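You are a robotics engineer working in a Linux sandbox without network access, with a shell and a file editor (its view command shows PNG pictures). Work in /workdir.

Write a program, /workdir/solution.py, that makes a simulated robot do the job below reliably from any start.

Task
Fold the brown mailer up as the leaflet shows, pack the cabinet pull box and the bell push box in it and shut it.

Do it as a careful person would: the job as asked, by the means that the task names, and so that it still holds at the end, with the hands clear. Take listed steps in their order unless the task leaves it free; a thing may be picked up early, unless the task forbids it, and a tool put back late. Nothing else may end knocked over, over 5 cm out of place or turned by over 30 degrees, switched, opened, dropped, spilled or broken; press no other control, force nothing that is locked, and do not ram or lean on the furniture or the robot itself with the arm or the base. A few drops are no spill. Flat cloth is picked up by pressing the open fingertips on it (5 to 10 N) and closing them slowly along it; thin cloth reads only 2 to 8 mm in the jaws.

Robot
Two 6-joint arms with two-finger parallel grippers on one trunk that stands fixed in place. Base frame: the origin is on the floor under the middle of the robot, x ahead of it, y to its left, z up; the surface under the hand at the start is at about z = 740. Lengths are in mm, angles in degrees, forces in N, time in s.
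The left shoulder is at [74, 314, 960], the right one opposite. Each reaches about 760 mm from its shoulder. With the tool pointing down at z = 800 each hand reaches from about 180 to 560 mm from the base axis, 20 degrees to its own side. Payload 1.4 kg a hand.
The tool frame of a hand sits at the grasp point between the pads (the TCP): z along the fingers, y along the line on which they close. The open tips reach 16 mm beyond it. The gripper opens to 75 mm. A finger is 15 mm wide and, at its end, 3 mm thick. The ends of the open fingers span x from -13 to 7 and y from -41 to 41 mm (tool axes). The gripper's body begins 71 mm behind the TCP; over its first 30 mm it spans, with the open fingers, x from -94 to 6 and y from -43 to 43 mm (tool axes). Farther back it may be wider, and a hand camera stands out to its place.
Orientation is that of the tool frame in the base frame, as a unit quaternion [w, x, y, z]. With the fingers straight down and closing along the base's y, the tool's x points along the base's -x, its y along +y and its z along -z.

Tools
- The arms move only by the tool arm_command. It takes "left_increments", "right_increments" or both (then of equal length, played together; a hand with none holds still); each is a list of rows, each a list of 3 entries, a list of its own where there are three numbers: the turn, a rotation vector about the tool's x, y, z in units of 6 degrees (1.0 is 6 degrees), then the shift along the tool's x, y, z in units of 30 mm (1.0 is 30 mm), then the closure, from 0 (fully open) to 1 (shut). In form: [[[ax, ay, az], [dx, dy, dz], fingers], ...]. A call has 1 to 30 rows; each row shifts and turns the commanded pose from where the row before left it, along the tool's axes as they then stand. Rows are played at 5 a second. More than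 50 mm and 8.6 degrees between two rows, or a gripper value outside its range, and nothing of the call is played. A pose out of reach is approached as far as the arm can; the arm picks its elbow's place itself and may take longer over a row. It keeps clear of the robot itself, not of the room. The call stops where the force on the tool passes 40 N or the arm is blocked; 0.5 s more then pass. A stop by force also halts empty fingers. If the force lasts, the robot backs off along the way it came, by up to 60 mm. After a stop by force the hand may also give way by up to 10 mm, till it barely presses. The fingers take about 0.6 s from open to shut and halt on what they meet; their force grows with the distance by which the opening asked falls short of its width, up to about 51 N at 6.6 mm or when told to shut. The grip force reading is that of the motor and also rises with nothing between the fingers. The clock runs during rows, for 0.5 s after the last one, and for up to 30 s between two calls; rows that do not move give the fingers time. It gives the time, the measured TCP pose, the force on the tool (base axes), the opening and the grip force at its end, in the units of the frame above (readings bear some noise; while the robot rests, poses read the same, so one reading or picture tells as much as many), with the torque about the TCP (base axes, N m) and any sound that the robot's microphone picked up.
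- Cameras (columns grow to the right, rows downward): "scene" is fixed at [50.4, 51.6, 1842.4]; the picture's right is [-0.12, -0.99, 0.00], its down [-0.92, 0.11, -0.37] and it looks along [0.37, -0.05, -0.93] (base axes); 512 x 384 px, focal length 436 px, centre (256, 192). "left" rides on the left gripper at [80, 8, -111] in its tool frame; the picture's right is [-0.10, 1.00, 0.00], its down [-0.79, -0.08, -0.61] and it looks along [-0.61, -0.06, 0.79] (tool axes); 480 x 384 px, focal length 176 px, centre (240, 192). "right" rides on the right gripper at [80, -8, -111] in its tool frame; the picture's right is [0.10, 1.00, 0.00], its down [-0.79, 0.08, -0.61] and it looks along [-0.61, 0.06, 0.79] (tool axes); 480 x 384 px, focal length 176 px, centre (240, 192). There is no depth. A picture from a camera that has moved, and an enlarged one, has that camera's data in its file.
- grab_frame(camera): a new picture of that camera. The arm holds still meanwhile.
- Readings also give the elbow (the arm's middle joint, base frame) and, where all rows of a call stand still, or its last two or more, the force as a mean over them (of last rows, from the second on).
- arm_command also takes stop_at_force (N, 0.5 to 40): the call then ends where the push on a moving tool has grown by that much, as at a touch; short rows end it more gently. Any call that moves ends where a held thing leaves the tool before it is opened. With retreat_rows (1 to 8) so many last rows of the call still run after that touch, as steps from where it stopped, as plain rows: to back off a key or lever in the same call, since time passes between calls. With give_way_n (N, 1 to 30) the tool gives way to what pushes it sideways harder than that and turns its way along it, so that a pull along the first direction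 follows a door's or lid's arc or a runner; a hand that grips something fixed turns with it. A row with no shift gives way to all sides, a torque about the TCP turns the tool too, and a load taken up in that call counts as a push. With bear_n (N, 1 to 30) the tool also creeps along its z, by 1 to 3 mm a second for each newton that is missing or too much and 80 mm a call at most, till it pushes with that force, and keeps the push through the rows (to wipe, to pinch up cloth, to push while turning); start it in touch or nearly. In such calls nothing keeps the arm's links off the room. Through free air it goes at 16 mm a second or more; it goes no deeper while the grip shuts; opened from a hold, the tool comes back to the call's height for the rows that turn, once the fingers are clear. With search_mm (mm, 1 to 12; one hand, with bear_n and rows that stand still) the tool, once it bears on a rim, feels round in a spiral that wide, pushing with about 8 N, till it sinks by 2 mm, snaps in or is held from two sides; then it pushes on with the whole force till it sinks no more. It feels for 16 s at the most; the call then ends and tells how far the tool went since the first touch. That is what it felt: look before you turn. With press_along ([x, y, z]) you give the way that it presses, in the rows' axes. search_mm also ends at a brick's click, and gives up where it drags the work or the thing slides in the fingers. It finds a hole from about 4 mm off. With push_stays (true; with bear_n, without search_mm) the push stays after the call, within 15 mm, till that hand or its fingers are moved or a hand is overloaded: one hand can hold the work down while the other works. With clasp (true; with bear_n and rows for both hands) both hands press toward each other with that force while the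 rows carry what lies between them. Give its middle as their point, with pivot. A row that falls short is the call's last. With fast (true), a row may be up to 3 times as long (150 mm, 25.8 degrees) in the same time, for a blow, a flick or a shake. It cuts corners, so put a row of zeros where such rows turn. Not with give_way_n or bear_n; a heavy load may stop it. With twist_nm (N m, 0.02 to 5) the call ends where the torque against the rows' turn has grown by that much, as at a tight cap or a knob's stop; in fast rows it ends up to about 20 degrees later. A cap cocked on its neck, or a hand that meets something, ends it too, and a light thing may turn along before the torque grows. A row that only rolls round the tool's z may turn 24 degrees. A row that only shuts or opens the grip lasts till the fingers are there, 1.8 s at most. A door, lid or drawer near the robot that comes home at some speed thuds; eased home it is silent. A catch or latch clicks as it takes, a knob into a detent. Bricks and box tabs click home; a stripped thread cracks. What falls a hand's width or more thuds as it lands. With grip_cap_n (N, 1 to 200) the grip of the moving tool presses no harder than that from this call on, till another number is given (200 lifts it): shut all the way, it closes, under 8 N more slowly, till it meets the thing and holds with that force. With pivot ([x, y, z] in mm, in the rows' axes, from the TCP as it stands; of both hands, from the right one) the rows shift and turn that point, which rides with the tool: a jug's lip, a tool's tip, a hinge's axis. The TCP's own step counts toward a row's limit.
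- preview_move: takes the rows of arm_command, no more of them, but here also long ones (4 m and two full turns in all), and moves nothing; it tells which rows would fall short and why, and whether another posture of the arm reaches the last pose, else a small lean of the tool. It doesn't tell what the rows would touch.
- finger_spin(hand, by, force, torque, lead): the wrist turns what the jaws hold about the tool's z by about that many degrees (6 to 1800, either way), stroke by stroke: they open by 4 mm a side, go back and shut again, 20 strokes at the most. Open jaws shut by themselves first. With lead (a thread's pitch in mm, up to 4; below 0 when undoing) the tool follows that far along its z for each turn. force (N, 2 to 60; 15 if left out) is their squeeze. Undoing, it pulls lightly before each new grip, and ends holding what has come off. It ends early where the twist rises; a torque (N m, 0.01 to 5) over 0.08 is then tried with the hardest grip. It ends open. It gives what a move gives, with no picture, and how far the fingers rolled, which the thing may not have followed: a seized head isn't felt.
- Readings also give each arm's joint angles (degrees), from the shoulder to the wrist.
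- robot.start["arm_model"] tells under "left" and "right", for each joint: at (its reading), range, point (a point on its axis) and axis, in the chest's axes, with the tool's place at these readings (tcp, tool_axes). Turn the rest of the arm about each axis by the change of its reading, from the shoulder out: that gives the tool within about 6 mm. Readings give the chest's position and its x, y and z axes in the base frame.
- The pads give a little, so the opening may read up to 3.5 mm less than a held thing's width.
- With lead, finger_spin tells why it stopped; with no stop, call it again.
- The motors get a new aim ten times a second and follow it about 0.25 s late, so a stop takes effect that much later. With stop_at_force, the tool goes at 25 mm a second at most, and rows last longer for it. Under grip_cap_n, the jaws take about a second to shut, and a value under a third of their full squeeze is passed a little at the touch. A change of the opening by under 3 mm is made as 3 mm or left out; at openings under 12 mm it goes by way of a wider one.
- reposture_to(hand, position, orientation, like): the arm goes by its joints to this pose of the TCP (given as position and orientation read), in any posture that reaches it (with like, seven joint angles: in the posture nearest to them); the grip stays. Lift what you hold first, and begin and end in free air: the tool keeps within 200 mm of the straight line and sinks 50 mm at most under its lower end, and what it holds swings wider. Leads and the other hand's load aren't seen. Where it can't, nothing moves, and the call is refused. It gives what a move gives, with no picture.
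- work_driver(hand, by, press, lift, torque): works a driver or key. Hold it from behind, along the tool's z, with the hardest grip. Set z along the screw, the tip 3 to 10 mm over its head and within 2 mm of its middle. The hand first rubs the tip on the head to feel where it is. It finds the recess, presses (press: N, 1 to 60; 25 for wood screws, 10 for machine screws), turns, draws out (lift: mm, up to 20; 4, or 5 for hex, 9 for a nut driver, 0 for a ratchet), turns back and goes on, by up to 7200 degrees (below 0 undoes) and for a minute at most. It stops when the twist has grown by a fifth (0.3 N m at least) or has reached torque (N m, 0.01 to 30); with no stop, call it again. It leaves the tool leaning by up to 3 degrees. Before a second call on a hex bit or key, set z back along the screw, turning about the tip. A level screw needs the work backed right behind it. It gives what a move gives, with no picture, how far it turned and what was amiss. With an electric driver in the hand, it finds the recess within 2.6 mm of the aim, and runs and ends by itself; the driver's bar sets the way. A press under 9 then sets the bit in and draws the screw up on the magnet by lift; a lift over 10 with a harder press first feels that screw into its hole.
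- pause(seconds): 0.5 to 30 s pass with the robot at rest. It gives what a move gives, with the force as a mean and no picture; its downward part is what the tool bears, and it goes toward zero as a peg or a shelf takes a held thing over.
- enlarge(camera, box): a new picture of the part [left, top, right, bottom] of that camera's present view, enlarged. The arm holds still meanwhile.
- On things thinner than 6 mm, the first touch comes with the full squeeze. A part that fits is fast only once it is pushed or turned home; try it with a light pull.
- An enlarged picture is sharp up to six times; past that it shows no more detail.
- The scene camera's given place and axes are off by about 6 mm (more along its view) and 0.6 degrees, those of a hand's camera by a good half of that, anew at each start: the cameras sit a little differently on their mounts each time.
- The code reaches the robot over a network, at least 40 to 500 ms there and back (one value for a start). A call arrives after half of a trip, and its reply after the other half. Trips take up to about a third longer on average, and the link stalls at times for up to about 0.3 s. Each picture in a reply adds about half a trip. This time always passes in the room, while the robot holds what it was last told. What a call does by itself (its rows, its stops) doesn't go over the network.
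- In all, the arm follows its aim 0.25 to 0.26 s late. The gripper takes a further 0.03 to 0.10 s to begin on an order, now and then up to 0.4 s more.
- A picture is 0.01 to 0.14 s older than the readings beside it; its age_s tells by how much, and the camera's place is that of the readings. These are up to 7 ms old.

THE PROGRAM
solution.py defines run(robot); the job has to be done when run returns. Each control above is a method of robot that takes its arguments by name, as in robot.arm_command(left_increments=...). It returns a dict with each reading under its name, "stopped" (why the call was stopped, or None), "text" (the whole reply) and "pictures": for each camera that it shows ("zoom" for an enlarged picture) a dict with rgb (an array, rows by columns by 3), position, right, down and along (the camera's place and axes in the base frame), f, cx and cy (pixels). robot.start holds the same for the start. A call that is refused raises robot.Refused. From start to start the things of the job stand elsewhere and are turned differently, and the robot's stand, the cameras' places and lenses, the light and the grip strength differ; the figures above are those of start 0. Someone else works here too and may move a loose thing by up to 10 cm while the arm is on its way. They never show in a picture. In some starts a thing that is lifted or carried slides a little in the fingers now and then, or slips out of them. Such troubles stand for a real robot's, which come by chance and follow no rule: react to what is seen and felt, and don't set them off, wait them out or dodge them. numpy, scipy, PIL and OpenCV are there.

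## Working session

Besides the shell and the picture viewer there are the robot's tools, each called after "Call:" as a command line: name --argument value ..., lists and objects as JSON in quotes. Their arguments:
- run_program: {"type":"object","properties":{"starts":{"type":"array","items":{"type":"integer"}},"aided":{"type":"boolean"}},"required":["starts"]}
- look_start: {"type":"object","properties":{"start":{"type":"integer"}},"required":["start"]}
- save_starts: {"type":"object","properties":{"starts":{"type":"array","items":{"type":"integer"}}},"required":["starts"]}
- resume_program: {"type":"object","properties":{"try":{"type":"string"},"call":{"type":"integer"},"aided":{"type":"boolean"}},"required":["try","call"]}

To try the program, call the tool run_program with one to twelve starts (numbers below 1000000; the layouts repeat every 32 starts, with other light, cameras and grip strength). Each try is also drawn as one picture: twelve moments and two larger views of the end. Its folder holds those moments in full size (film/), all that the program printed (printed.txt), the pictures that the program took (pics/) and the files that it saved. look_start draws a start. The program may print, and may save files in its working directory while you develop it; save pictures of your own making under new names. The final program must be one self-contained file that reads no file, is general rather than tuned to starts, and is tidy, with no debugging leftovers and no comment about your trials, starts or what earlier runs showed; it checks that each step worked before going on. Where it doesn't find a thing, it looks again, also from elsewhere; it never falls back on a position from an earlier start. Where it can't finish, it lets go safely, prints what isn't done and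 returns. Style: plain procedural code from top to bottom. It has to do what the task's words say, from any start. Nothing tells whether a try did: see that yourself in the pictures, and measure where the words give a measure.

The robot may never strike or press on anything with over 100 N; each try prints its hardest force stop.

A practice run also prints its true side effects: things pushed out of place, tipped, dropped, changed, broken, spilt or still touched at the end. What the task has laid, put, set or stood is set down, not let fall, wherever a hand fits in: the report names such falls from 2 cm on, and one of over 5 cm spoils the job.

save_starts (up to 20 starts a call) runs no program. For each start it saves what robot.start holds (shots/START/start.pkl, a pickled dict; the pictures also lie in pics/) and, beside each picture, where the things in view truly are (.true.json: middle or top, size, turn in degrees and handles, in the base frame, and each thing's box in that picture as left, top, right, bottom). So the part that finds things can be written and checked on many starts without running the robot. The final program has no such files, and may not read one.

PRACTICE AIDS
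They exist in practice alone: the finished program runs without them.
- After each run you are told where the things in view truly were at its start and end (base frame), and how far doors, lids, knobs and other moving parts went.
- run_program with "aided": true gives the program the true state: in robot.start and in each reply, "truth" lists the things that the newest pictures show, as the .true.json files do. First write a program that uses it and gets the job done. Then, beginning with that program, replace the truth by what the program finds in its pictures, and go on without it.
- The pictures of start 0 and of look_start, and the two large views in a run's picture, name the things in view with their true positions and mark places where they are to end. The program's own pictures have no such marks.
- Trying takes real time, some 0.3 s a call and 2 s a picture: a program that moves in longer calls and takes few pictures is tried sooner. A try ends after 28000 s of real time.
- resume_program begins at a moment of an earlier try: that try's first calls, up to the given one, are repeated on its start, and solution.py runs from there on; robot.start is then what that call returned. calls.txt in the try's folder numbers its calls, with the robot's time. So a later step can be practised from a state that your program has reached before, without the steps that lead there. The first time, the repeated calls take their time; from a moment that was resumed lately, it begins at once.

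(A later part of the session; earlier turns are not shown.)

```bash
cd /workdir && cat dev/sight.py
```

```text
# ---------------------------------------------------------------- pictures
table_colour = {}


def camera_pose(view, offset=None, mount=None):
    """True pose of the camera that took a view, by the arm's calibration."""
    hand = view['camera']
    if hand not in HANDS:
        return view['given']
    q = view['joints'] + joint_error(hand, view['joints'], offset)
    return forward(hand, q)[0] @ view['mount'] @ twist(arms[hand]['mount'] if mount is None else mount)


def to_pixels(view, points):
    q = apply(inv(view['pose']), points)
    return q[..., :2] / np.maximum(q[..., 2:], 1e-3) * view['f'] + view['centre']


def sample(image, uv):
    uv = np.clip(uv, -9, 999).astype(np.float32)
    return cv2.remap(image, uv.reshape(len(uv), -1, 2), None, cv2.INTER_LINEAR).reshape(uv.shape[:-1] + image.shape[2:])


def tints(rgb, grey):
    """Red against blue, green against both and brightness, all measured against the table's grey."""
    r, g, b = np.moveaxis((rgb + 4) / (grey + 4), -1, 0)
    return (r - b) / (r + g + b), (g - (r + b) / 2) / (r + g + b), (r + g + b) / 3


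def make_view(camera, pic):
    """A picture with its camera's pose and, for each colour, a map: 1 that colour, -1 another, 0 hidden."""
    view = dict(camera=camera, given=given_pose(pic), f=pic['f'], centre=np.array([pic['cx'], pic['cy']]) - 0.5)
    if camera in HANDS:
        view.update(joints=read_joints(camera), mount=inv(read_pose(camera)) @ view['given'])
    view['pose'] = camera_pose(view)
    rgb = cv2.GaussianBlur(pic['rgb'].astype(np.float32), (0, 0), 0.8)
    rows, columns = rgb.shape[:2]
    eye, coarse = view['pose'][:3, 3], grid(range(2, rows, 4), range(2, columns, 4))
    rays = np.c_[(coarse[:, ::-1] - view['centre']) / view['f'], np.ones(len(coarse))] @ view['pose'][:3, :3].T
    rays /= np.linalg.norm(rays, axis=1, keepdims=True)
    balls = np.vstack([arm_balls(h, read_joints(h) + arms[h]['offset'], last[h + '_finger_gap']) for h in HANDS]) - [*eye, 0]
    far, radius = np.linalg.norm(balls[:, :3], axis=1), np.maximum(balls[:, 3] + 4, 11)
    hidden = (rays @ balls[:, :3].T > np.sqrt(np.maximum(far ** 2 - radius ** 2, 0)))[:, far > radius + 35].any(1)
    ground = eye + rays * (eye[2] - TABLE) / np.maximum(-rays[:, 2:], 1e-3)
    table = rgb[2::4, 2::4].reshape(-1, 3)[~hidden & (np.abs(ground[:, :2] - [500, 0]) < [270, 620]).all(1)]
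    grey = table_colour.get(camera, np.full(3, 120, np.float32))
    for spread in (0.08, 0.05):
        warm, green, light = tints(table, grey)
        plain = (np.abs(warm) < spread) & (np.abs(green) < spread) & (light > 0.35)
        if plain.sum() > 200:
            grey = table_colour[camera] = np.median(table[plain], 0)
    warm, green, light = tints(rgb, grey)
    ramp = lambda value, low, high: np.clip((value - low) / (high - low), 0, 1)
    clear = cv2.resize(np.float32(~hidden).reshape(-1, len(range(2, columns, 4))), (columns, rows))
    red, teal = ramp(-green, 0.04, 0.1) * ramp(warm, 0.08, 0.16), ramp(-warm, 0.06, 0.14)
    card = ramp(warm, 0.05, 0.13) * (1 - red)
    plain = (1 - np.maximum(card, np.maximum(red, teal))) * ramp(light, 0.3, 0.45)
    paper = ramp(light, 1.12, 1.3)
    filled = lambda share: cv2.morphologyEx(share, cv2.MORPH_CLOSE, np.ones((9, 9)))
    view.update(card=(card - plain) * clear, paper=plain * (2 * paper - 1) * clear,
                red=(filled(red) - (1 - filled(red)) * (card + plain * (1 - paper))) * clear,
                teal=(filled(teal) - (1 - filled(teal)) * (card + plain * (1 - paper))) * clear,
                layers=np.dstack([card, warm * light, np.log(light + 0.08), clear]))
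    return view


def take(camera, around=None):
    """A new view; a hand camera's is enlarged to what lies around the given points."""
    if around is None:
        return make_view(camera, picture(camera))
    eye = dict(pose=tool_pose(camera) @ arms[camera]['camera'], f=robot.start['pictures'][camera]['f'], centre=[240, 192])
    uv = np.clip(to_pixels(eye, around), 0, [480, 384])
    half = np.array([5, 4]) * int(np.clip((np.ptp(uv, axis=0) / [10, 8]).max() + 5, 16, 48))
    middle = np.clip((uv.min(0) + uv.max(0)) // 2, half, [480, 384] - half)
    return make_view(camera, picture(camera, [int(v) for v in (*middle - half, *middle + half)]))


# ---------------------------------------------------------------- finding things
def best_pose(views, colour, points, T, reach, turn, step, signs=1, doubt=1.0):
    """The pose near T at which most of a thing's points show its colour, and that share (-1 to 1)."""
    spin = np.degrees(step / np.hypot(*points[:, :2].T).max()) * 1.4
    while True:
        span = lambda limit, by: np.arange(-int(limit / by), int(limit / by) + 1) * by
        shifts, turns = grid(span(reach, step), span(reach, step), [0]), span(turn, spin)
        score = np.zeros((len(turns), len(shifts)))
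        for view in views:
            blur = 0.5 * step * view['f'] / np.linalg.norm(view['pose'][:3, 3] - T[:3, 3])
            image = cv2.GaussianBlur(np.maximum(view[colour], -doubt), (0, 0), max(blur, 1))
            for k, yaw in enumerate(turns):
                spots = np.float32(apply(nudged(T, 0, 0, yaw), points) + shifts[:, None])
                score[k] += (sample(image, to_pixels(view, spots)) * signs).mean(1)
        k, j = np.unravel_index(score.argmax(), score.shape)
        T = nudged(T, *shifts[j, :2], turns[k])
        if step < 1.5:
            return T, score.max() / len(views)
        reach, turn, step, spin = 1.5 * step, 1.5 * spin, step / 2.5, spin / 2.5


def best_outline(views, M, reach, turn, step):
    """The pose near M at which the mailer's outline covers the most card and the least table."""
    outlines = [apply(F, np.pad(PANELS[name][3], ((0, 0), (0, 1)))) for name, F in panel_frames(folds).items()]
    corners, ends = np.vstack(outlines), np.cumsum([len(outline) for outline in outlines])[:-1]
    cards = [cv2.resize(view['card'], None, fx=1 / 6, fy=1 / 6, interpolation=cv2.INTER_AREA) for view in views]

    def score(T):
        total = 0
        for view, card in zip(views, cards):
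            mask = np.zeros(card.shape, np.uint8)
            for polygon in np.split(np.int32(np.clip(to_pixels(view, apply(T, corners)) / 6 - 0.42, -500, 500) * 16), ends):
                cv2.fillPoly(mask, [polygon], 1, shift=4)
            total += card[mask > 0].sum() / view['f'] ** 2
        return total
    span = lambda limit, by: np.arange(-int(limit / by), int(limit / by) + 1) * by
    best = [M]
    while step > 2:
        steps = grid(span(reach, step), span(reach, step), span(turn, step / 2))
        best = sorted((nudged(T, *d) for T in best for d in steps), key=score)[-4:]
        reach, turn, step = step / 2, step / 4, step / 2
    return best[-1]


def visible_edges(view, poses):
    """The edge points of the mailer that a view should show, with their pixels and outward normals there."""
    eye = view['pose'][:3, 3]
    P = placed(poses, RIM_PANEL, RIM_AT)
    out = placed(poses, RIM_PANEL, RIM_AT + RIM_OUT) - P
    normal = poses[RIM_PANEL, :3, 2]
    inner = first_hit(poses, eye, P - 2.5 * out)[0]
    beyond, far = first_hit(poses, eye, P + 3.5 * out)
    flush = (np.abs((normal * poses[beyond, :3, 2]).sum(1)) > 0.85) & (np.abs(far - 1) < 0.02)
    side = np.sign(((eye - P) * normal).sum(1) * ((P - eye) * out).sum(1))
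    P = P + (side * CARD / 2 * (beyond < 0))[:, None] * normal
    uv = to_pixels(view, P)
    keep = (inner == RIM_PANEL) & ~flush & (np.abs(uv - [240, 192]) < [236, 188]).all(1)
    P, uv, out = P[keep], uv[keep], out[keep]
    along = to_pixels(view, P + np.cross(normal[keep], out)) - uv
    scale = view['f'] / apply(inv(view['pose']), P)[:, 2]
    length = np.linalg.norm(along, axis=1) + 1e-9
    across = along[:, ::-1] * [1, -1] / length[:, None]
    across *= np.sign(((to_pixels(view, P + out) - uv) * across).sum(1))[:, None]
    return dict(P=P, uv=uv, across=across, scale=scale, panel=RIM_PANEL[keep], outer=beyond[keep] < 0,
                weight=np.minimum(length / scale, 1))


def match_edges(view, poses, reach):
    """Adds how far out (mm) the picture's edge lies from each expected one, and how plain it is (0 to 1)."""
    edges = visible_edges(view, poses)
    if not len(edges['P']):
        return dict(edges, off=np.zeros(0), strength=np.zeros(0))
    pace = np.maximum(0.75, reach * edges['scale'] / 20)[:, None]
    count = int(np.ceil((reach * edges['scale'] / pace[:, 0]).max())) + 3
    steps = np.arange(-count, count + 1) * pace
    probes = edges['uv'][:, None] + steps[..., None] * edges['across'][:, None]
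    card, warmth, light, clear = np.moveaxis(sample(view['layers'], probes), -1, 0)
    drop = lambda a, by: a[:, 3 - by:a.shape[1] - 3 - by] - a[:, 3 + by:a.shape[1] - 3 + by]
    outer = edges['outer'][:, None]
    strength = np.clip(np.where(outer, 1.3 * drop(card, 3), np.abs(drop(light, 2)) / 0.25), 0, 1) * (clear[:, 3:-3] > 0.9)
    slope = np.where(outer, np.maximum(drop(warmth, 1), 0), np.abs(drop(light, 1))) ** 2 + 1e-9
    off = steps[:, 3:-3] / edges['scale'][:, None]
    best = (strength * np.exp(-(off / reach) ** 2)).argmax(1)
    near = slope * (np.abs(np.arange(off.shape[1]) - best[:, None]) <= 3)
    edges['weight'] = edges['weight'] * (clear[:, count] > 0.9)
    return dict(edges, off=(near * off).sum(1) / near.sum(1), strength=strength[np.arange(len(best)), best])


def agreement(views, M, angles, reach=4.0):
    """For each panel, its expected edges that the views bear out less those that they don't, and all of them."""
    poses, total = panel_poses(M, angles), np.zeros((2, len(PANELS)))
    for view in views:
        e = match_edges(view, poses, reach)
        weight = e['weight'] * np.where(e['outer'], 1, 0.6)
        met = 1.4 * e['strength'] * np.exp(-(e['off'] / reach) ** 2) - 0.4
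        total += [np.bincount(e['panel'], w, len(PANELS)) for w in (weight * met, weight)]
    return total


def fit_edges(views, M, angles, spread, reaches):
    """Pulls the mailer's pose (3), its folds and each view's camera (6) onto the edges, each as loosely as its spread."""
    views, x = [dict(view, told=view['pose']) for view in views], np.zeros(len(spread))
    first = 3 + len(HINGES)
    for reach in (*reaches, None):
        now, bent = nudged(M, *x[:3]), {name: angles.get(name, 0.0) + d for name, d in zip(HINGES, x[3:])}
        for k, view in enumerate(views):
            view['pose'] = view['told'] @ twist(x[first + 6 * k:first + 6 * k + 6])
        if reach is None:
            return now, bent, views, information
        poses, slopes, offs, weights = panel_poses(now, bent), [], [], []
        for k, view in enumerate(views):
            e = match_edges(view, poses, reach)
            q = apply(inv(view['pose']), e['P'])
            n = np.c_[e['across'], -(e['across'] * q[:, :2]).sum(1) / q[:, 2]]
            N = n @ view['pose'][:3, :3].T
            lever = lambda point, axis: np.radians((np.cross(axis, e['P'] - point) * N).sum(1))
            J = np.zeros((len(q), len(x)))
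            J[:, :3] = np.c_[N[:, :2], lever(now[:3, 3], UP)]
            for j, (name, F) in enumerate(zip(HINGES, poses[1:])):
                J[:, 3 + j] = lever(apply(F, PANELS[name][1]), F[:3, :3] @ PANELS[name][2]) * CARRIES[e['panel'], j]
            J[:, first + 6 * k:first + 6 * k + 6] = -np.c_[n, np.radians(np.cross(q, n))]
            slopes.append(J), offs.append(e['off'])
            weights.append(e['weight'] * e['strength'] ** 2 * np.where(e['outer'], 1, 0.3))
        J, off, weight = np.vstack(slopes), np.concatenate(offs), np.concatenate(weights)
        step = np.zeros(len(x))
        for width in (1, 0.5, 0.3, 0.2, 0.2):
            w = weight / (1 + ((off - J @ step) / max(0.8, width * reach)) ** 2) / 2
            information = J.T @ (J * w[:, None]) + np.diag(spread ** -2.0)
            step = np.linalg.solve(information, J.T @ (w * off) - x / spread ** 2)
        x = x + step


FOLD_RANGE = {'front': (-4, 150), 'back': (-4, 150), 'lid': (-12, 100), 'flap': (-4, 120), 'ear': (-60, 176),
              'wing': (-42, 176), 'outer': (-4, 100), 'top': (-4, 120), 'inner': (-4, 120)}
SIDE_SHAPES = [(90, 85, 95), (90, 70, 110)] + [(outer, *curl) for outer in (42, 50, 58) for curl in (
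    (2, 2), (25, 5), (50, 5), (55, 25), (35, 55), (48, 62), (25, 68))]
LID_SHAPES = [(91, 90)] + [(lid, flap) for lid in (26, 35, 45, 50, 55) for flap in (28, 47, 60)]
SHAPES = {('lid', 'flap'): LID_SHAPES} | {(f'{side} outer', f'{side} top', f'{side} inner'): SIDE_SHAPES for side in HANDS}


def refine(views, M, angles, reaches):
    play = [0.4 if name in fast else 8 if name in loose and abs(angles[name]) > 3 else 1.5 for name in HINGES]
    spread = np.r_[20, 20, 10, play, [1, 1, 1, 0.2, 0.2, 0.2] * len(views)]
    return fit_edges(views, M, angles, spread, reaches)[:3]


def fit_mailer(views, M, angles):
    """The pose and folds that suit the views best, with the edges they explain; folds that don't suit are sought anew."""
    M, angles, fitted = refine(views, M, angles, (12, 8, 5, 4))
    for _ in range(3):
        before = dict(angles)
        for hinges, usual in SHAPES.items():
            if loose.issuperset(hinges):
                shapes = [{}] + [dict(zip(hinges, shape)) for shape in usual]
                angles.update(max(shapes, key=lambda shape: agreement(fitted, M, angles | shape, 5)[0].sum() - 3 * bool(shape)))
        met, expected = agreement(fitted, M, angles)
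        for k, name in enumerate(HINGES, 1):
            if name in loose and met[k] < 0.6 * expected[k] + 2:
                tried = np.arange(*FOLD_RANGE[name.split()[-1]], 3.0 if name in ('back', 'lid') else 5.0)
                scores = [agreement(fitted, M, {**angles, name: a}, 5)[0].sum() for a in (*tried, angles[name])]
                if max(scores) > scores[-1] + 4:
                    angles[name] = tried[np.argmax(scores)]
                    met, expected = agreement(fitted, M, angles)
        if angles == before:
            break
        M, angles, fitted = refine(views, M, angles, (8, 5, 4, 3))
    met, expected = agreement(fitted, M, angles).sum(1)
    return met, met / max(expected, 60), M, angles


def around(M, margin=45):
    """Points that frame the mailer with room to spare."""
    points = np.vstack([surface(folds, 40), surface({name: a / 2 for name, a in folds.items() if a < 80} | {
        name: a for name, a in folds.items() if a >= 80}, 40)])
    return (apply(M, points)[:, None] + margin * np.vstack([np.eye(3), -np.eye(3)[:2]])).reshape(-1, 3)


def look_pose(hand, heading=145, height=245):
    x, y = np.clip(apply(world['M'], surface(folds).mean(0))[:2], [380, -80], [520, 200])
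    return at(hand, slant(heading, 63, 0), [*-160 * rot(UP, heading)[:2, 0], height], frame=table_pose(x, y, -90))


def look(hands=HANDS):
    """Finds the mailer's pose and folds anew from two views by the cameras of the free hands."""
    for heading, margin in ((145, 45), (160, 200), (125, 120), (145, 400), (130, 120)):
        views = []
        for turn in (0, 35)[:3 - len(hands)]:
            swing({hand: look_pose(hand, heading + turn) for hand in hands}, grip=0, rest=2)
            views += [take(hand, around(world['M'], margin)) for hand in hands]
        best = fit_mailer(views, world['M'], folds)
        if best[1] < 0.75:
            M = best_outline(views, world['M'], *((280, 180, 40) if margin > 300 else (150, 45, 30)))
            best = max(best, fit_mailer(views, M, folds), key=lambda fit: fit[0])
        compare(best, views)
        if best[1] > 0.5:
            world['M'] = best[2]
            folds.update({name: angle for name, angle in best[3].items() if name not in fast})
            override()
            return views
        if margin > 100:
            world['M'] = M
    raise Unfinished("the mailer can't be made out")


def glance(hand):
    """Makes sure, from where the hand is, that the mailer has not been moved; a doubt that proved false isn't raised again."""
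    if 'doubted' in world and apart(world.pop('doubted'), world['M'])[0] < 7:
        return
    views = [take(hand)]
    M, angles, fitted = refine(views, world['M'], folds, (8, 5, 4))
    met, expected = agreement(fitted, M, angles).sum(1)
    dbg(met < 0.5 * expected or apart(M, world['M'])[0] > 8, 'glance', hand, round(met), round(expected), np.round(apart(M, world['M']), 1))
    if expected > 25 and (met < 0.38 * expected or apart(M, world['M'])[0] > 12):
        world['doubted'] = world['M']
        raise Hitch('the mailer has been moved')


CALIBRATION = ((145, 63, 0, (130, -80, 245)), (90, 40, -90, (0, -90, 220)), (90, 60, 0, (-90, 0, 110)),
               (210, 40, 0, (0, 0, 110)), (180, 20, 45, (130, -90, 220)), (120, 40, 90, (130, -30, 110)),
               (120, 80, 90, (0, 0, 220)))


def calibrate(count, enough):
    """Finds the arms' joint offsets and their cameras' mounts from views of the flat blank; true if enough of them agree."""
    views, frame = [], table_pose(*np.clip(apply(world['M'], [0, 55, 0])[:2], [390, -35], [420, 10]), -90)
    for hand in HANDS:
        for *turn, point in CALIBRATION[:count]:
            reach_for(hand, at(hand, slant(*turn), point, frame=frame), 0)
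            views.append(take(hand))
    before = {hand: {part: arms[hand][part] for part in ('offset', 'mount')} for hand in HANDS}, world['M']
    if solve_calibration(views) >= enough:
        gauge()
        return True
    for hand in HANDS:
        arms[hand].update(before[0][hand])
    world['M'] = before[1]
    return False


def solve_calibration(views):
    """Fits both arms and the blank's place to the views; gives how many of them agree, for the hand with fewer."""
    spread = np.r_[[1e-3] * (3 + len(HINGES)), 30, 30, 30, 6, 6, 6]
    for reaches in ((50, 35, 22, 14, 9, 6, 4, 3), (14, 9, 6, 4, 3), (6, 4, 3)):
        M, sightings = world['M'], []
        for view in views:
            view['pose'] = camera_pose(view)
            _, _, fitted, information = fit_edges([view], M, {}, spread, reaches)
            met, expected = agreement(fitted, M, {}).sum(1)
            if met > max(35, 0.6 * expected):
                doubt = 4 * np.linalg.inv(information[-6:, -6:]) + np.diag([0.7] * 3 + [0.15] * 3) ** 2
                sightings.append((view, inv(fitted[0]['pose']) @ M, np.linalg.inv(np.linalg.cholesky(doubt))))

        def misses(x):
            found = [x / np.r_[([2] * 6 + [3] * 3 + [0.3] * 3) * 2, 40, 40, 10]]
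            for view, blank, weight in sightings:
                own_part = x[12 * HANDS.index(view['camera']):]
                D = blank @ inv(nudged(M, *x[24:])) @ camera_pose(view, own_part[:6], own_part[6:12])
                found.append(weight @ np.r_[D[:3, 3], rotvec(D[:3, :3])])
            return np.concatenate(found)
        x = np.r_[[*(v for hand in HANDS for v in (*arms[hand]['offset'], *arms[hand]['mount']))], 0, 0, 0]
        result = least_squares(misses, x, loss='soft_l1', f_scale=2.0, max_nfev=25)
        for hand, part in zip(HANDS, (result.x[:12], result.x[12:24])):
            arms[hand].update(offset=part[:6], mount=part[6:])
        world['M'] = nudged(M, *result.x[24:])
    worst = np.sqrt((result.fun[27:].reshape(-1, 6) ** 2).mean(1))
    counts = [sum(view['camera'] == hand and bool(miss < 3) for (view, _, _), miss in zip(sightings, worst)) for hand in HANDS]
    dbg(True, 'calibration', counts, worst.round(1), [arms[h]['offset'] for h in HANDS])
    return min(counts)


def survey():
    """Wide views of the table from the scene camera and from both hands."""
    swing({hand: rest_pose(hand) for hand in HANDS}, grip=0, rest=2)
    views = [take(camera) for camera in ('scene', *HANDS)]
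    swing({hand: at(hand, slant(85, 68, 0), [270, -40, 250], frame=table_pose(420, 0, -90)) for hand in HANDS}, rest=2)
    return views + [take(hand) for hand in HANDS]


ITEMS = {'cabinet pull box': ('teal', np.array([70, 22.5, 10.5])), 'bell push box': ('red', np.array([45, 25, 10.0]))}


def fit_item(views, name, T, reach):
    """True if the views show the box within reach of T; its place is then noted."""
    colour, half = ITEMS[name]
    points = grid(np.linspace(-1, 1, 15), np.linspace(-1, 1, 7), [-0.6, 1]) * half
    T = best_pose(views, colour, points, T, reach, 90, min(20, reach / 8), doubt=0.0)[0]
    T, score = best_pose(views, colour, points, T, 12, 10, 3)
    dbg(score < 0.6, 'item', name, T[:3, 3].round(), round(score, 2), len(views))
    if score * len(views) > 0.45:
        things[name] = (T, half)
    return score * len(views) > 0.45


def find_item(name, views=None):
    for views in (views, None, None):
        if fit_item(views or survey() + look(), name, table_pose(480, 0, 0, TABLE + 10), 620):
            return
    raise Unfinished(f"the {name} can't be found")


def find_leaflet(views):
    """Notes the leaflet's stand, found by its pale foot and face against the table before it."""
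    face = [(x, -90 + 0.57 * z, z) for x, z in grid(range(-200, 201, 25), (5, 20, 120, 250))]
    foot = [(x, y, 0) for x, y in grid((-200, -180), range(-85, 86, 17))]
    before = [(x, y, 0) for x, y in grid(range(-200, 201, 25), (-105, -120))] + [(-225, y, 0) for y in range(-120, 61, 12)]
    signs = np.r_[np.ones(len(face + foot)), -2 * np.ones(len(before))]
    T, score = best_pose(views, 'paper', np.array(face + foot + before), table_pose(700, -330, -90, TABLE), 180, 35, 15, signs)
    dbg(True, 'leaflet', T[:2, 3].round(), round(yaw_of(T)), round(score, 2))
    things.update(foot=(T, np.array([210, 97, 3])), face=(T @ twist([0, -20, 133, -29.5, 0, 0]), np.array([210, 4, 153])))


def take_stock():
    """Calibrates the arms on the blank and finds all the things on the table."""
    for count, enough in ((4, 3), (7, 3), (7, 2)):
        views = survey()
        world['M'], score = best_pose(views, 'card', surface({}), table_pose(430, 60, 0), 320, 180, 24)
        find_leaflet(views[:1])
        if score > 0.15 and calibrate(count, enough):
            break
    else:
        raise Unfinished("the flat mailer can't be made out")
    views = survey()[1:]
    find_leaflet(views)
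    views += look()
    for name in ITEMS:
        find_item(name, views)
```

```bash
cd /workdir && cat dev/clear.py dev/dbg.py dev/e25.py b.sh d.sh final.py
```

```text
# ---------------------------------------------------------------- keeping clear
folds = dict.fromkeys(HINGES, 0.0)                # degrees, as last seen or as a step should have left them
loose, fast = set(), set()                        # hinges that have been worked, and those that the tabs hold square
things = {}                                       # name -> (pose, half size)
put_in = set()                                    # boxes that have been brought into the mailer
world = {}                                        # the mailer's pose 'M', and the places chosen for the things
progress = {'calibrated': False, 'left pressed': 0, 'right pressed': 0, 'wings spread': 0, 'lid home': False}
PLATE = (pose(np.eye(3), [32, 0, 886]), np.array([133, 425, 7]))      # what the arms stand on


def hold_fast(hinges):
    for name in hinges:
        fast.add(name)
        loose.discard(name)
        folds[name] = 90.0


def finger_points():
    points = []
    for z in (15, 5, -12, -30, -48, -66):
        wide = np.interp(-z, [-15, 35, 52], [-4, -50, -94])
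        thick = np.interp(-z, [-15, 12, 55], [2.5, 6.5, 22])
        points += [(x, y, z) for x in np.linspace(wide, 7, 2 + int((7 - wide) / 25)) for y in (0, thick)]
    return np.array(points)


FINGER = finger_points()
BODY = np.array([(x, y, -81, 12) for x in np.linspace(-82, -6, 5) for y in np.linspace(-31, 31, 4)]
                + [(-44, 0, z, 30) for z in (-112, -135)] + [(-44, 0, -166, 34)]
                + [(x, 0, -118, 14) for x in (-5, 15, 35, 55)] + [(86, y, -118, 21) for y in (-8, 8)], float)


def arm_balls(hand, q, gap):
    """Balls (x, y, z, radius) that stand for the arm at the true joint angles q."""
    T, _, pt = forward(hand, q)
    fingers = np.vstack([(FINGER + [0, gap / 2, 0]) * [1, s, 1] for s in (1, -1)])
    balls = np.vstack([np.c_[fingers, np.zeros(len(fingers))], BODY, arms[hand]['load']])
    balls = [np.c_[apply(T, balls[:, :3]), balls[:, 3]]]
    wrist = apply(T, [-44.3, 0, -166])
    motor = wrist + 68 * unit(pt[4] - wrist)
    for a, b, radius in ((pt[1], pt[2], 40), (pt[2], pt[3], 38), (pt[3], wrist, 33), (wrist, motor, 35)):
        line = np.linspace(a, b, 2 + int(np.linalg.norm(b - a) / 30))
        balls.append(np.c_[line, np.full(len(line), radius)])
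    return np.vstack(balls)


def gap_to_block(balls, T, half):
    return np.linalg.norm(np.maximum(np.abs(apply(inv(T), balls[:, :3])) - half, 0), axis=1) - balls[:, 3]


def blocks():
    """All that stands on the table, as blocks."""
    found = list(things.values())
    for name, F in panel_frames(folds).items() if 'M' in world else ():
        low, high = PANELS[name][3].min(0), PANELS[name][3].max(0)
        found.append((world['M'] @ F @ twist([*(low + high) / 2, 0, 0, 0, 0]), np.r_[(high - low) / 2, CARD / 2]))
    return found


def clearance(hand, joints):
    """Least distance of the arm from the things, the table, the robot's plate and the other arm, for each posture."""
    gap, other = 75 * (1 - arms[hand]['grip']), OTHER[hand]
    balls = np.array([arm_balls(hand, q + arms[hand]['offset'], gap) for q in joints])
    flat = balls.reshape(-1, 4)
    others = arm_balls(other, arms[other]['q'] + arms[other]['offset'], 75 * (1 - arms[other]['grip']))
    on_base = np.hypot(flat[:, 0] - 70, np.abs(flat[:, 1]) - 300) < 110
    gaps = [gap_to_block(flat, *block) for block in blocks()]
    gaps += [flat[:, 2] - flat[:, 3] - TABLE, gap_to_block(flat, *PLATE) + 999 * on_base,
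             (cdist(flat[:, :3], others[:, :3]) - others[:, 3]).min(1) - flat[:, 3]]
    return np.min(gaps, 0).reshape(len(joints), -1).min(1)


def rest_pose(hand):
    return pose(axes([0, 0, -1], x=[-1, 0, 0]), [270, -SIDE[hand] * 380, 950])


def joints_for(hand, T):
    q = inverse(hand, T, posture(hand, T)[0])[0]
    return q - joint_error(hand, q)


def joint_steps(hand, stops):
    """Joint angles along straight legs between the stops, a row's length apart."""
    steps = []
    for a, b in zip(stops, stops[1:]):
        poses = [forward(hand, a + s * (b - a))[0] for s in np.linspace(0, 1, 7)]
        gaps = np.array([apart(A, B) for A, B in zip(poses, poses[1:])]).max(0) * 6
        n = int(np.ceil(max(gaps[0] / 32, gaps[1] / 5.5, 1e-3)))
        steps += [a + k / n * (b - a) for k in range(1, n + 1)]
    return steps


def route(hand, end):
    """The shortest of a few ways to the joint angles that keeps clear, else the one that keeps clearest."""
    start = arms[hand]['q']
    if np.abs(end - start).max() < 1:
        return [end]

    def detours(q):
        T = forward(hand, q)[0]
        inward = unit([60 - T[0, 3], -300 * SIDE[hand] - T[1, 3], 0])
        outward = np.array([0, -SIDE[hand], 0])
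        shifts = (70 * UP, -70 * T[:3, 2], 110 * inward + 40 * UP, 110 * outward + 30 * UP)
        return [[]] + [[inverse(hand, shifted(T, v), q)[0]] for v in shifts if posture(hand, shifted(T, v))[1] > 3]
    ways = [[start] + a + home + b + [end] for a in detours(start) for b in detours(end)
            for home in ([], [joints_for(hand, rest_pose(hand))])]
    ways.sort(key=lambda way: np.linalg.norm(np.diff(way, axis=0), axis=1).sum() + 10 * len(way))
    first, final = clearance(hand, [start, end])
    best = (-np.inf, None)
    for way in ways:
        steps = joint_steps(hand, way)
        k = np.arange(len(steps))
        need = np.minimum(25, np.minimum(first + 4 * k, final + 4 * k[::-1]) - 3)
        spare = (clearance(hand, steps) - need).min()
        best = max(best, (spare, steps), key=lambda b: b[0])
        if spare > 0:
            break
    dbg(best[0] < -2, '!! route', hand, round(best[0]), round(first), round(final))
    return best[1]


def swing(goals, grip=None, rest=0, **options):
    """Takes hands to true poses in free air, by their joints."""
    for hand in goals if grip is not None else ():
        arms[hand]['grip'] = grip
    ways = {hand: route(hand, joints_for(hand, T)) for hand, T in goals.items()}
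    n = max(map(len, ways.values())) + rest
    send({hand: [row_to(hand, q) for q in way + way[-1:] * (n - len(way))] for hand, way in ways.items()}, **options)


def reach_for(hand, T, grip, rest=2):
    """Takes an empty hand to a pose, after the other has made way if it is idle."""
    other = OTHER[hand]
    if arms[other]['grip'] == 0 and apart(aim(other), rest_pose(other))[0] > 30:
        swing({other: rest_pose(other)})
    arms[hand]['tip'] = TIP
    swing({hand: T}, grip=grip, rest=rest, grip_cap_n=200)


# ---------------------------------------------------------------- poses about the mailer
FLIP_X, FLIP_Y = np.diag([-1.0, 1, 1, 1]), np.diag([1.0, -1, 1, 1])


def slant(heading, dip, roll=90):
    """Tool pointing toward heading (degrees from X) and down by dip; roll turns the camera up from below."""
    z = rot(UP, heading) @ rot([0, 1, 0], dip) @ [1, 0, 0]
    below = rot(UP, heading) @ rot([0, 1, 0], dip) @ [0, 0, -1]
    return axes(z, x=rot(z, roll) @ below)


def at(hand, R, point, tip=TIP, frame=None):
    """Pose with the tip at a point of the mailer frame; given for the right hand, mirrored for the left."""
    T = pose(R, np.asarray(point, float) - R @ tip)
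    return (world['M'] if frame is None else frame) @ (T if hand == 'right' else FLIP_X @ T @ FLIP_Y)


def own(hand, v):
    """A vector of the right hand's version of the mailer frame, in the base frame."""
    return world['M'][:3, :3] @ (np.asarray(v, float) * [SIDE[hand], 1, 1])


# ---------------------------------------------------------------- development aids
import pickle, time
np.set_printoptions(precision=1, suppress=True, linewidth=200)
LOG = []
USE_TRUTH = False
QUIET = True
TRACE = open('trace.txt', 'w') if 'NO_TRACE' not in globals() else None
KEY = {'wall top': 'top', 'outer wall': 'outer', 'inner wall': 'inner', 'lid wing': 'wing', 'front wall': 'front', 'back wall': 'back', 'tuck flap': 'flap'}
def say(*a):
    print(*a, file=TRACE, flush=True)
def dbg(cond, *a):
    if cond: say('  ', *a)
def short(n):
    n = n.replace('brown mailer ', '')
    for a, b in KEY.items(): n = n.replace(a, b)
    return n
def true_angles(tr=None):
    return {short(t['name']): t['now'] for t in (tr or last.get('truth') or []) if 'now' in t}
def true_mailer(tr=None):
    m = [t for t in (tr or last.get('truth') or []) if t['name'] == 'brown mailer']
    return '%d,%d,%d,%d,%d' % (*m[0]['centre'], m[0]['yaw'], m[0]['tilt']) if m else ''
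ab = lambda k: ''.join(w[0] for w in k.split()).upper() if ' ' in k else k
def astr(A, skip=True):
    return ' '.join(f'{ab(k)}={v:.{int(k in ("front", "back") and v > 80)}f}' for k, v in sorted(A.items()) if abs(v) > 2.5 and not (k in fast and abs(v - 90) < 7) and not (skip and abs(v - 90) < 3.5 and k not in ('front', 'back', 'lid')))
def tstr():
    return str(true_mailer()) + ' ' + astr(true_angles(), False)
SEEN = {}
def picture(camera, box=None):
    r = robot.enlarge(camera=camera, box=box) if box is not None else robot.grab_frame(camera=camera)
    p = r['pictures']['zoom' if box is not None else camera]
    if 'truth' in r:
        last['truth'] = r['truth']
        if SEEN.get('t') != last['t']: SEEN.clear()
        SEEN.update({t['name']: t for t in r['truth']}, t=last['t'])
    LOG.append(dict(cam=camera, box=box, pic=dict(p, rgb=None), png=cv2.imencode('.jpg', p['rgb'][..., ::-1], [1, 97, cv2.IMWRITE_JPEG_SAMPLING_FACTOR, 0x111111])[1], n=robot.n, folds=dict(folds), loose=set(loose), fast=set(fast), world=dict(world), things=dict(things),
                    state={k: v for k, v in last.items() if k not in ('pictures', 'text', 'arm_model')}, cal={h: (a['offset'], a['mount']) for h, a in arms.items()}))
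    return p
def seen():
    return [t for k, t in SEEN.items() if k != 't']
def compare(best, views):
    _, share, M, A = best
    out = f'look #{len(LOG) - len(views)} {share:.2f} {M[0, 3]:.0f},{M[1, 3]:.0f},{yaw_of(M):.0f} {astr(A, False)}'
    if 'brown mailer' in SEEN:
        if world.get('gauge') is None: world['gauge'] = M @ inv(true_M(seen()))
        T = world['gauge'] @ true_M(seen()); TA = true_angles(seen()); d = apart(T, M)
        bad = [f'{ab(k)}:{v:.0f}' for k, v in TA.items() if abs(v - A[k]) > (4 if k.split()[-1] not in ('top', 'inner') else 12)]
        if d[0] > 4 or d[1] > 1.5 or bad: out += f'  ## TRUE {true_mailer(seen())} d={d[0]:.0f} ' + ' '.join(bad)
    say(out)
def gauge():
    world['gauge'] = None
def override():
    if USE_TRUTH and 'brown mailer' in SEEN:
        if apart(world['gauge'] @ true_M(seen()), world['M'])[0] > 8: world['M'] = world['gauge'] @ true_M(seen())
        folds.update({k: v for k, v in true_angles(seen()).items() if abs(v - folds[k]) > 6})
def save():
    pickle.dump(dict(log=LOG, start=START), open('log.pkl', 'wb'))
def show(h, tag='', tip=(1.5, 0, 15)):
    T = tool_pose(h); A = aim(h); Mi = inv(world['M'])
    want = apply(Mi @ A, tip); tip = apply(Mi @ T, tip); f = lambda v: ','.join(f'{x:.0f}' for x in v)
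    say(f"    . {tag} {h[0]} tip={f(tip)} err={f(tip - want)} F={f(last[h + '_ft_force'])} g={last[h + '_finger_gap']:.0f} {true_mailer()} {astr(true_angles())}")
FLATC = {'front': (0, -94.7), 'back': (0, 95.2), 'lid': (0, 188.2), 'flap': (0, 278)}
for _s, _k in (('left', -1), ('right', 1)):
    FLATC.update({_s + ' ' + n: (_k * x, y) for n, x, y in (('front ear', 122.5, -93.7), ('back ear', 122.5, 93.7), ('outer', 132, 0), ('top', 168.9, 0), ('inner', 205.1, 0), ('wing', 112, 189))})
def true_M(tr):
    F = panel_frames({**folds, **true_angles(tr)}); known = true_angles(tr)
    m = [t for t in tr if t['name'] == 'brown mailer'][0]
    A = [[0, 0, 0]]; B = [m['centre']]
    for t in tr:
        n = short(t['name'])
        if n in FLATC and PANELS[n][0] in ('floor', *known):
            A.append(apply(F[n], [*FLATC[n], 0])); B.append(t['centre'])
    A = np.array(A, float); B = np.array(B, float)
    f = lambda x: np.r_[(apply(table_pose(*x), A) - B)[:, :2].ravel(), (x[2] - m['yaw']) * 1.0]
    return table_pose(*least_squares(f, [*m['centre'][:2], m['yaw']], loss='soft_l1').x)
def remarks(reply):
    for line in reply['text'].split('\n'):
        if not line.startswith(('t:', 'left_', 'right_', 'chest', 'truth', 'stops so far')) and 'joints allow' not in line and 'head pan' not in line and line.strip():
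            say('  >>', line[:200])
def where():
    for t in seen():
        if t['name'] in ITEMS:
            t = dict(t, centre=apply(world['gauge'] if world.get('gauge') is not None else np.eye(4), t['centre']).round()); P = things.get(t['name'], [np.eye(4)])[0]
            say('   ', t['name'][:4], 'true', t['centre'], t['yaw'], t.get('tilt'), 'in box', apply(inv(world['M']), t['centre']).round(), 'err', (P[:3, 3] - t['centre']).round(), round((yaw_of(P) - t['yaw'] + 90) % 180 - 90))

RESUME = None
class Counter:
    """Counts the calls, so that a checkpoint knows its call number."""
    def __init__(s, r, n=0): s.r = r; s.n = n; s.start = r.start; s.Refused = getattr(r, 'Refused', Exception); s.dry = hasattr(r, 'T') and isinstance(r.T, dict)
    def __getattr__(s, k):
        def f(*a, **kw):
            s.n += 1
            return getattr(s.r, k)(*a, **kw)
        return f
STOP = ()
def mark(name):
    if name.startswith(STOP): raise Unfinished('stop at ' + name)
    pickle.dump(dict(n=robot.n, arms=arms, last={k: v for k, v in last.items() if k != 'pictures'}, world=world, folds=folds, loose=loose, fast=fast, things=things, colour=table_colour, start=START, name=name), open(f'mark_{robot.n}.pkl', 'wb'))
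    say(f'[{name} @{robot.n} t={last["t"]:.0f} cpu={time.process_time():.0f}]')
def begin(r):
    global robot, START
    if RESUME is None:
        START = dict(r.start, pictures={k: dict(p, rgb=None) for k, p in r.start['pictures'].items()})
        connect(Counter(r)); return None
    import base64
    S = min((pickle.loads(base64.b64decode(x)) for x in RESUME), key=lambda S: abs(S['last']['t'] - r.start['t']) + sum(np.abs(np.array(S['last'][h + '_position']) - r.start[h + '_position']).sum() for h in HANDS)); robot = Counter(r, S['n']); START = robot.start = S['start']
    arms.update(S['arms']); last.update(S['last']); world.update(S['world']); folds.update(S['folds']); things.update(S['things']); table_colour.update(S['colour'])
    loose.update(S.get('loose', ['left wing', 'front', 'back', 'lid'] + [h for h in HINGES if 'ear' in h])); fast.update(S.get('fast', []))
    if 'loose' not in S:
        for h in HANDS:
            if world.get(h + ' seated'): hold_fast(f'{h} {part}' for part in ('outer', 'top', 'inner', 'front ear', 'back ear'))
    if robot.dry: r.resume(S)
    return S
final_run = run
def run(r):
    S = begin(r)
    try:
        for name, stage in STAGES[0 if S is None else 5 if 'flap' in loose else 4:]:
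            stage()
        say('DONE'); print('DONE')
    except Unfinished as why:
        say('UNFINISHED', why); print('UNFINISHED', why); give_up()
    finally:
        save()
USE_TRUTH = False
#!/bin/bash
# b.sh "stop prefixes, comma separated" [run:call ...]
cd /workdir/dev; cat base.py model.py arm.py clear.py sight.py job.py dbg.py e25.py > ../solution.py
python3 - "$@" >> ../solution.py <<'P'
import sys,base64,glob
a=sys.argv[1:]
if a and a[0]: print('STOP =',tuple(a[0].split(',')))
if a[1:]: print('RESUME =',[base64.b64encode(open(sorted(glob.glob('/workdir/runs/'+x.split(':')[0]+'*'))[-1]+'/mark_'+x.split(':')[1]+'.pkl','rb').read()).decode() for x in a[1:]])
P
python3 -m py_compile ../solution.py
#!/bin/bash
f(){ python3 dry.py $1 -v 2>&1 | grep -v "'ease'\|^\[ [a-fl-z]\|shut_lid'\] {'[lr]:\(lid\|flap\)\|fold_wing.*wing': -\?[012]}\|^DONE\|right front ear': 0}" > /tmp/d$1.txt; }
export -f f; echo $@ | tr ' ' '\n' | xargs -P2 -I{} bash -c 'f {}'
for s in $@; do echo "== $s"; cat /tmp/d$s.txt; done
# builds the finished solution.py from the dev sources
import re
HEAD = '''"""Folds a flat mailer up, packs a cabinet pull box and a bell push box in it and shuts it.

The mailer is modelled as panels on hinges.  Its pose and the angles of its creases are found by
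fitting that model to the hand cameras' pictures, and every step is repeated till a new look shows
it done.  The card springs back, so each crease is bent beyond the angle at which it has to stay.
Lengths are in mm, angles in degrees and forces in N.
"""
'''
text = HEAD + ''.join(open(f'/workdir/dev/{f}.py').read() for f in ('base', 'model', 'arm', 'clear', 'sight', 'job'))
text = ''.join(l for l in text.splitlines(True) if not re.match(r'\s*(dbg|show|mark|where|compare|override|gauge|remarks)\(', l))
for a, b in (("q, miss = inverse(h, between(now[h], T, k / n), arms[h]['q'] + error)", "q = inverse(h, between(now[h], T, k / n), arms[h]['q'] + error)[0]"),
             ("T, score = best_pose(views, 'paper', np.array(face + foot + before), table_pose(700, -330, -90, TABLE), 180, 35, 15, signs)",
              "T = best_pose(views, 'paper', np.array(face + foot + before), table_pose(700, -330, -90, TABLE), 180, 35, 15, signs)[0]")):
    assert a in text, a
    text = text.replace(a, b)
text = re.sub(r'\n+(# -{20})', r'\n\n\n\1', text)
compile(text, 'solution.py', 'exec')
open('/workdir/solution.py', 'w').write(text)
```

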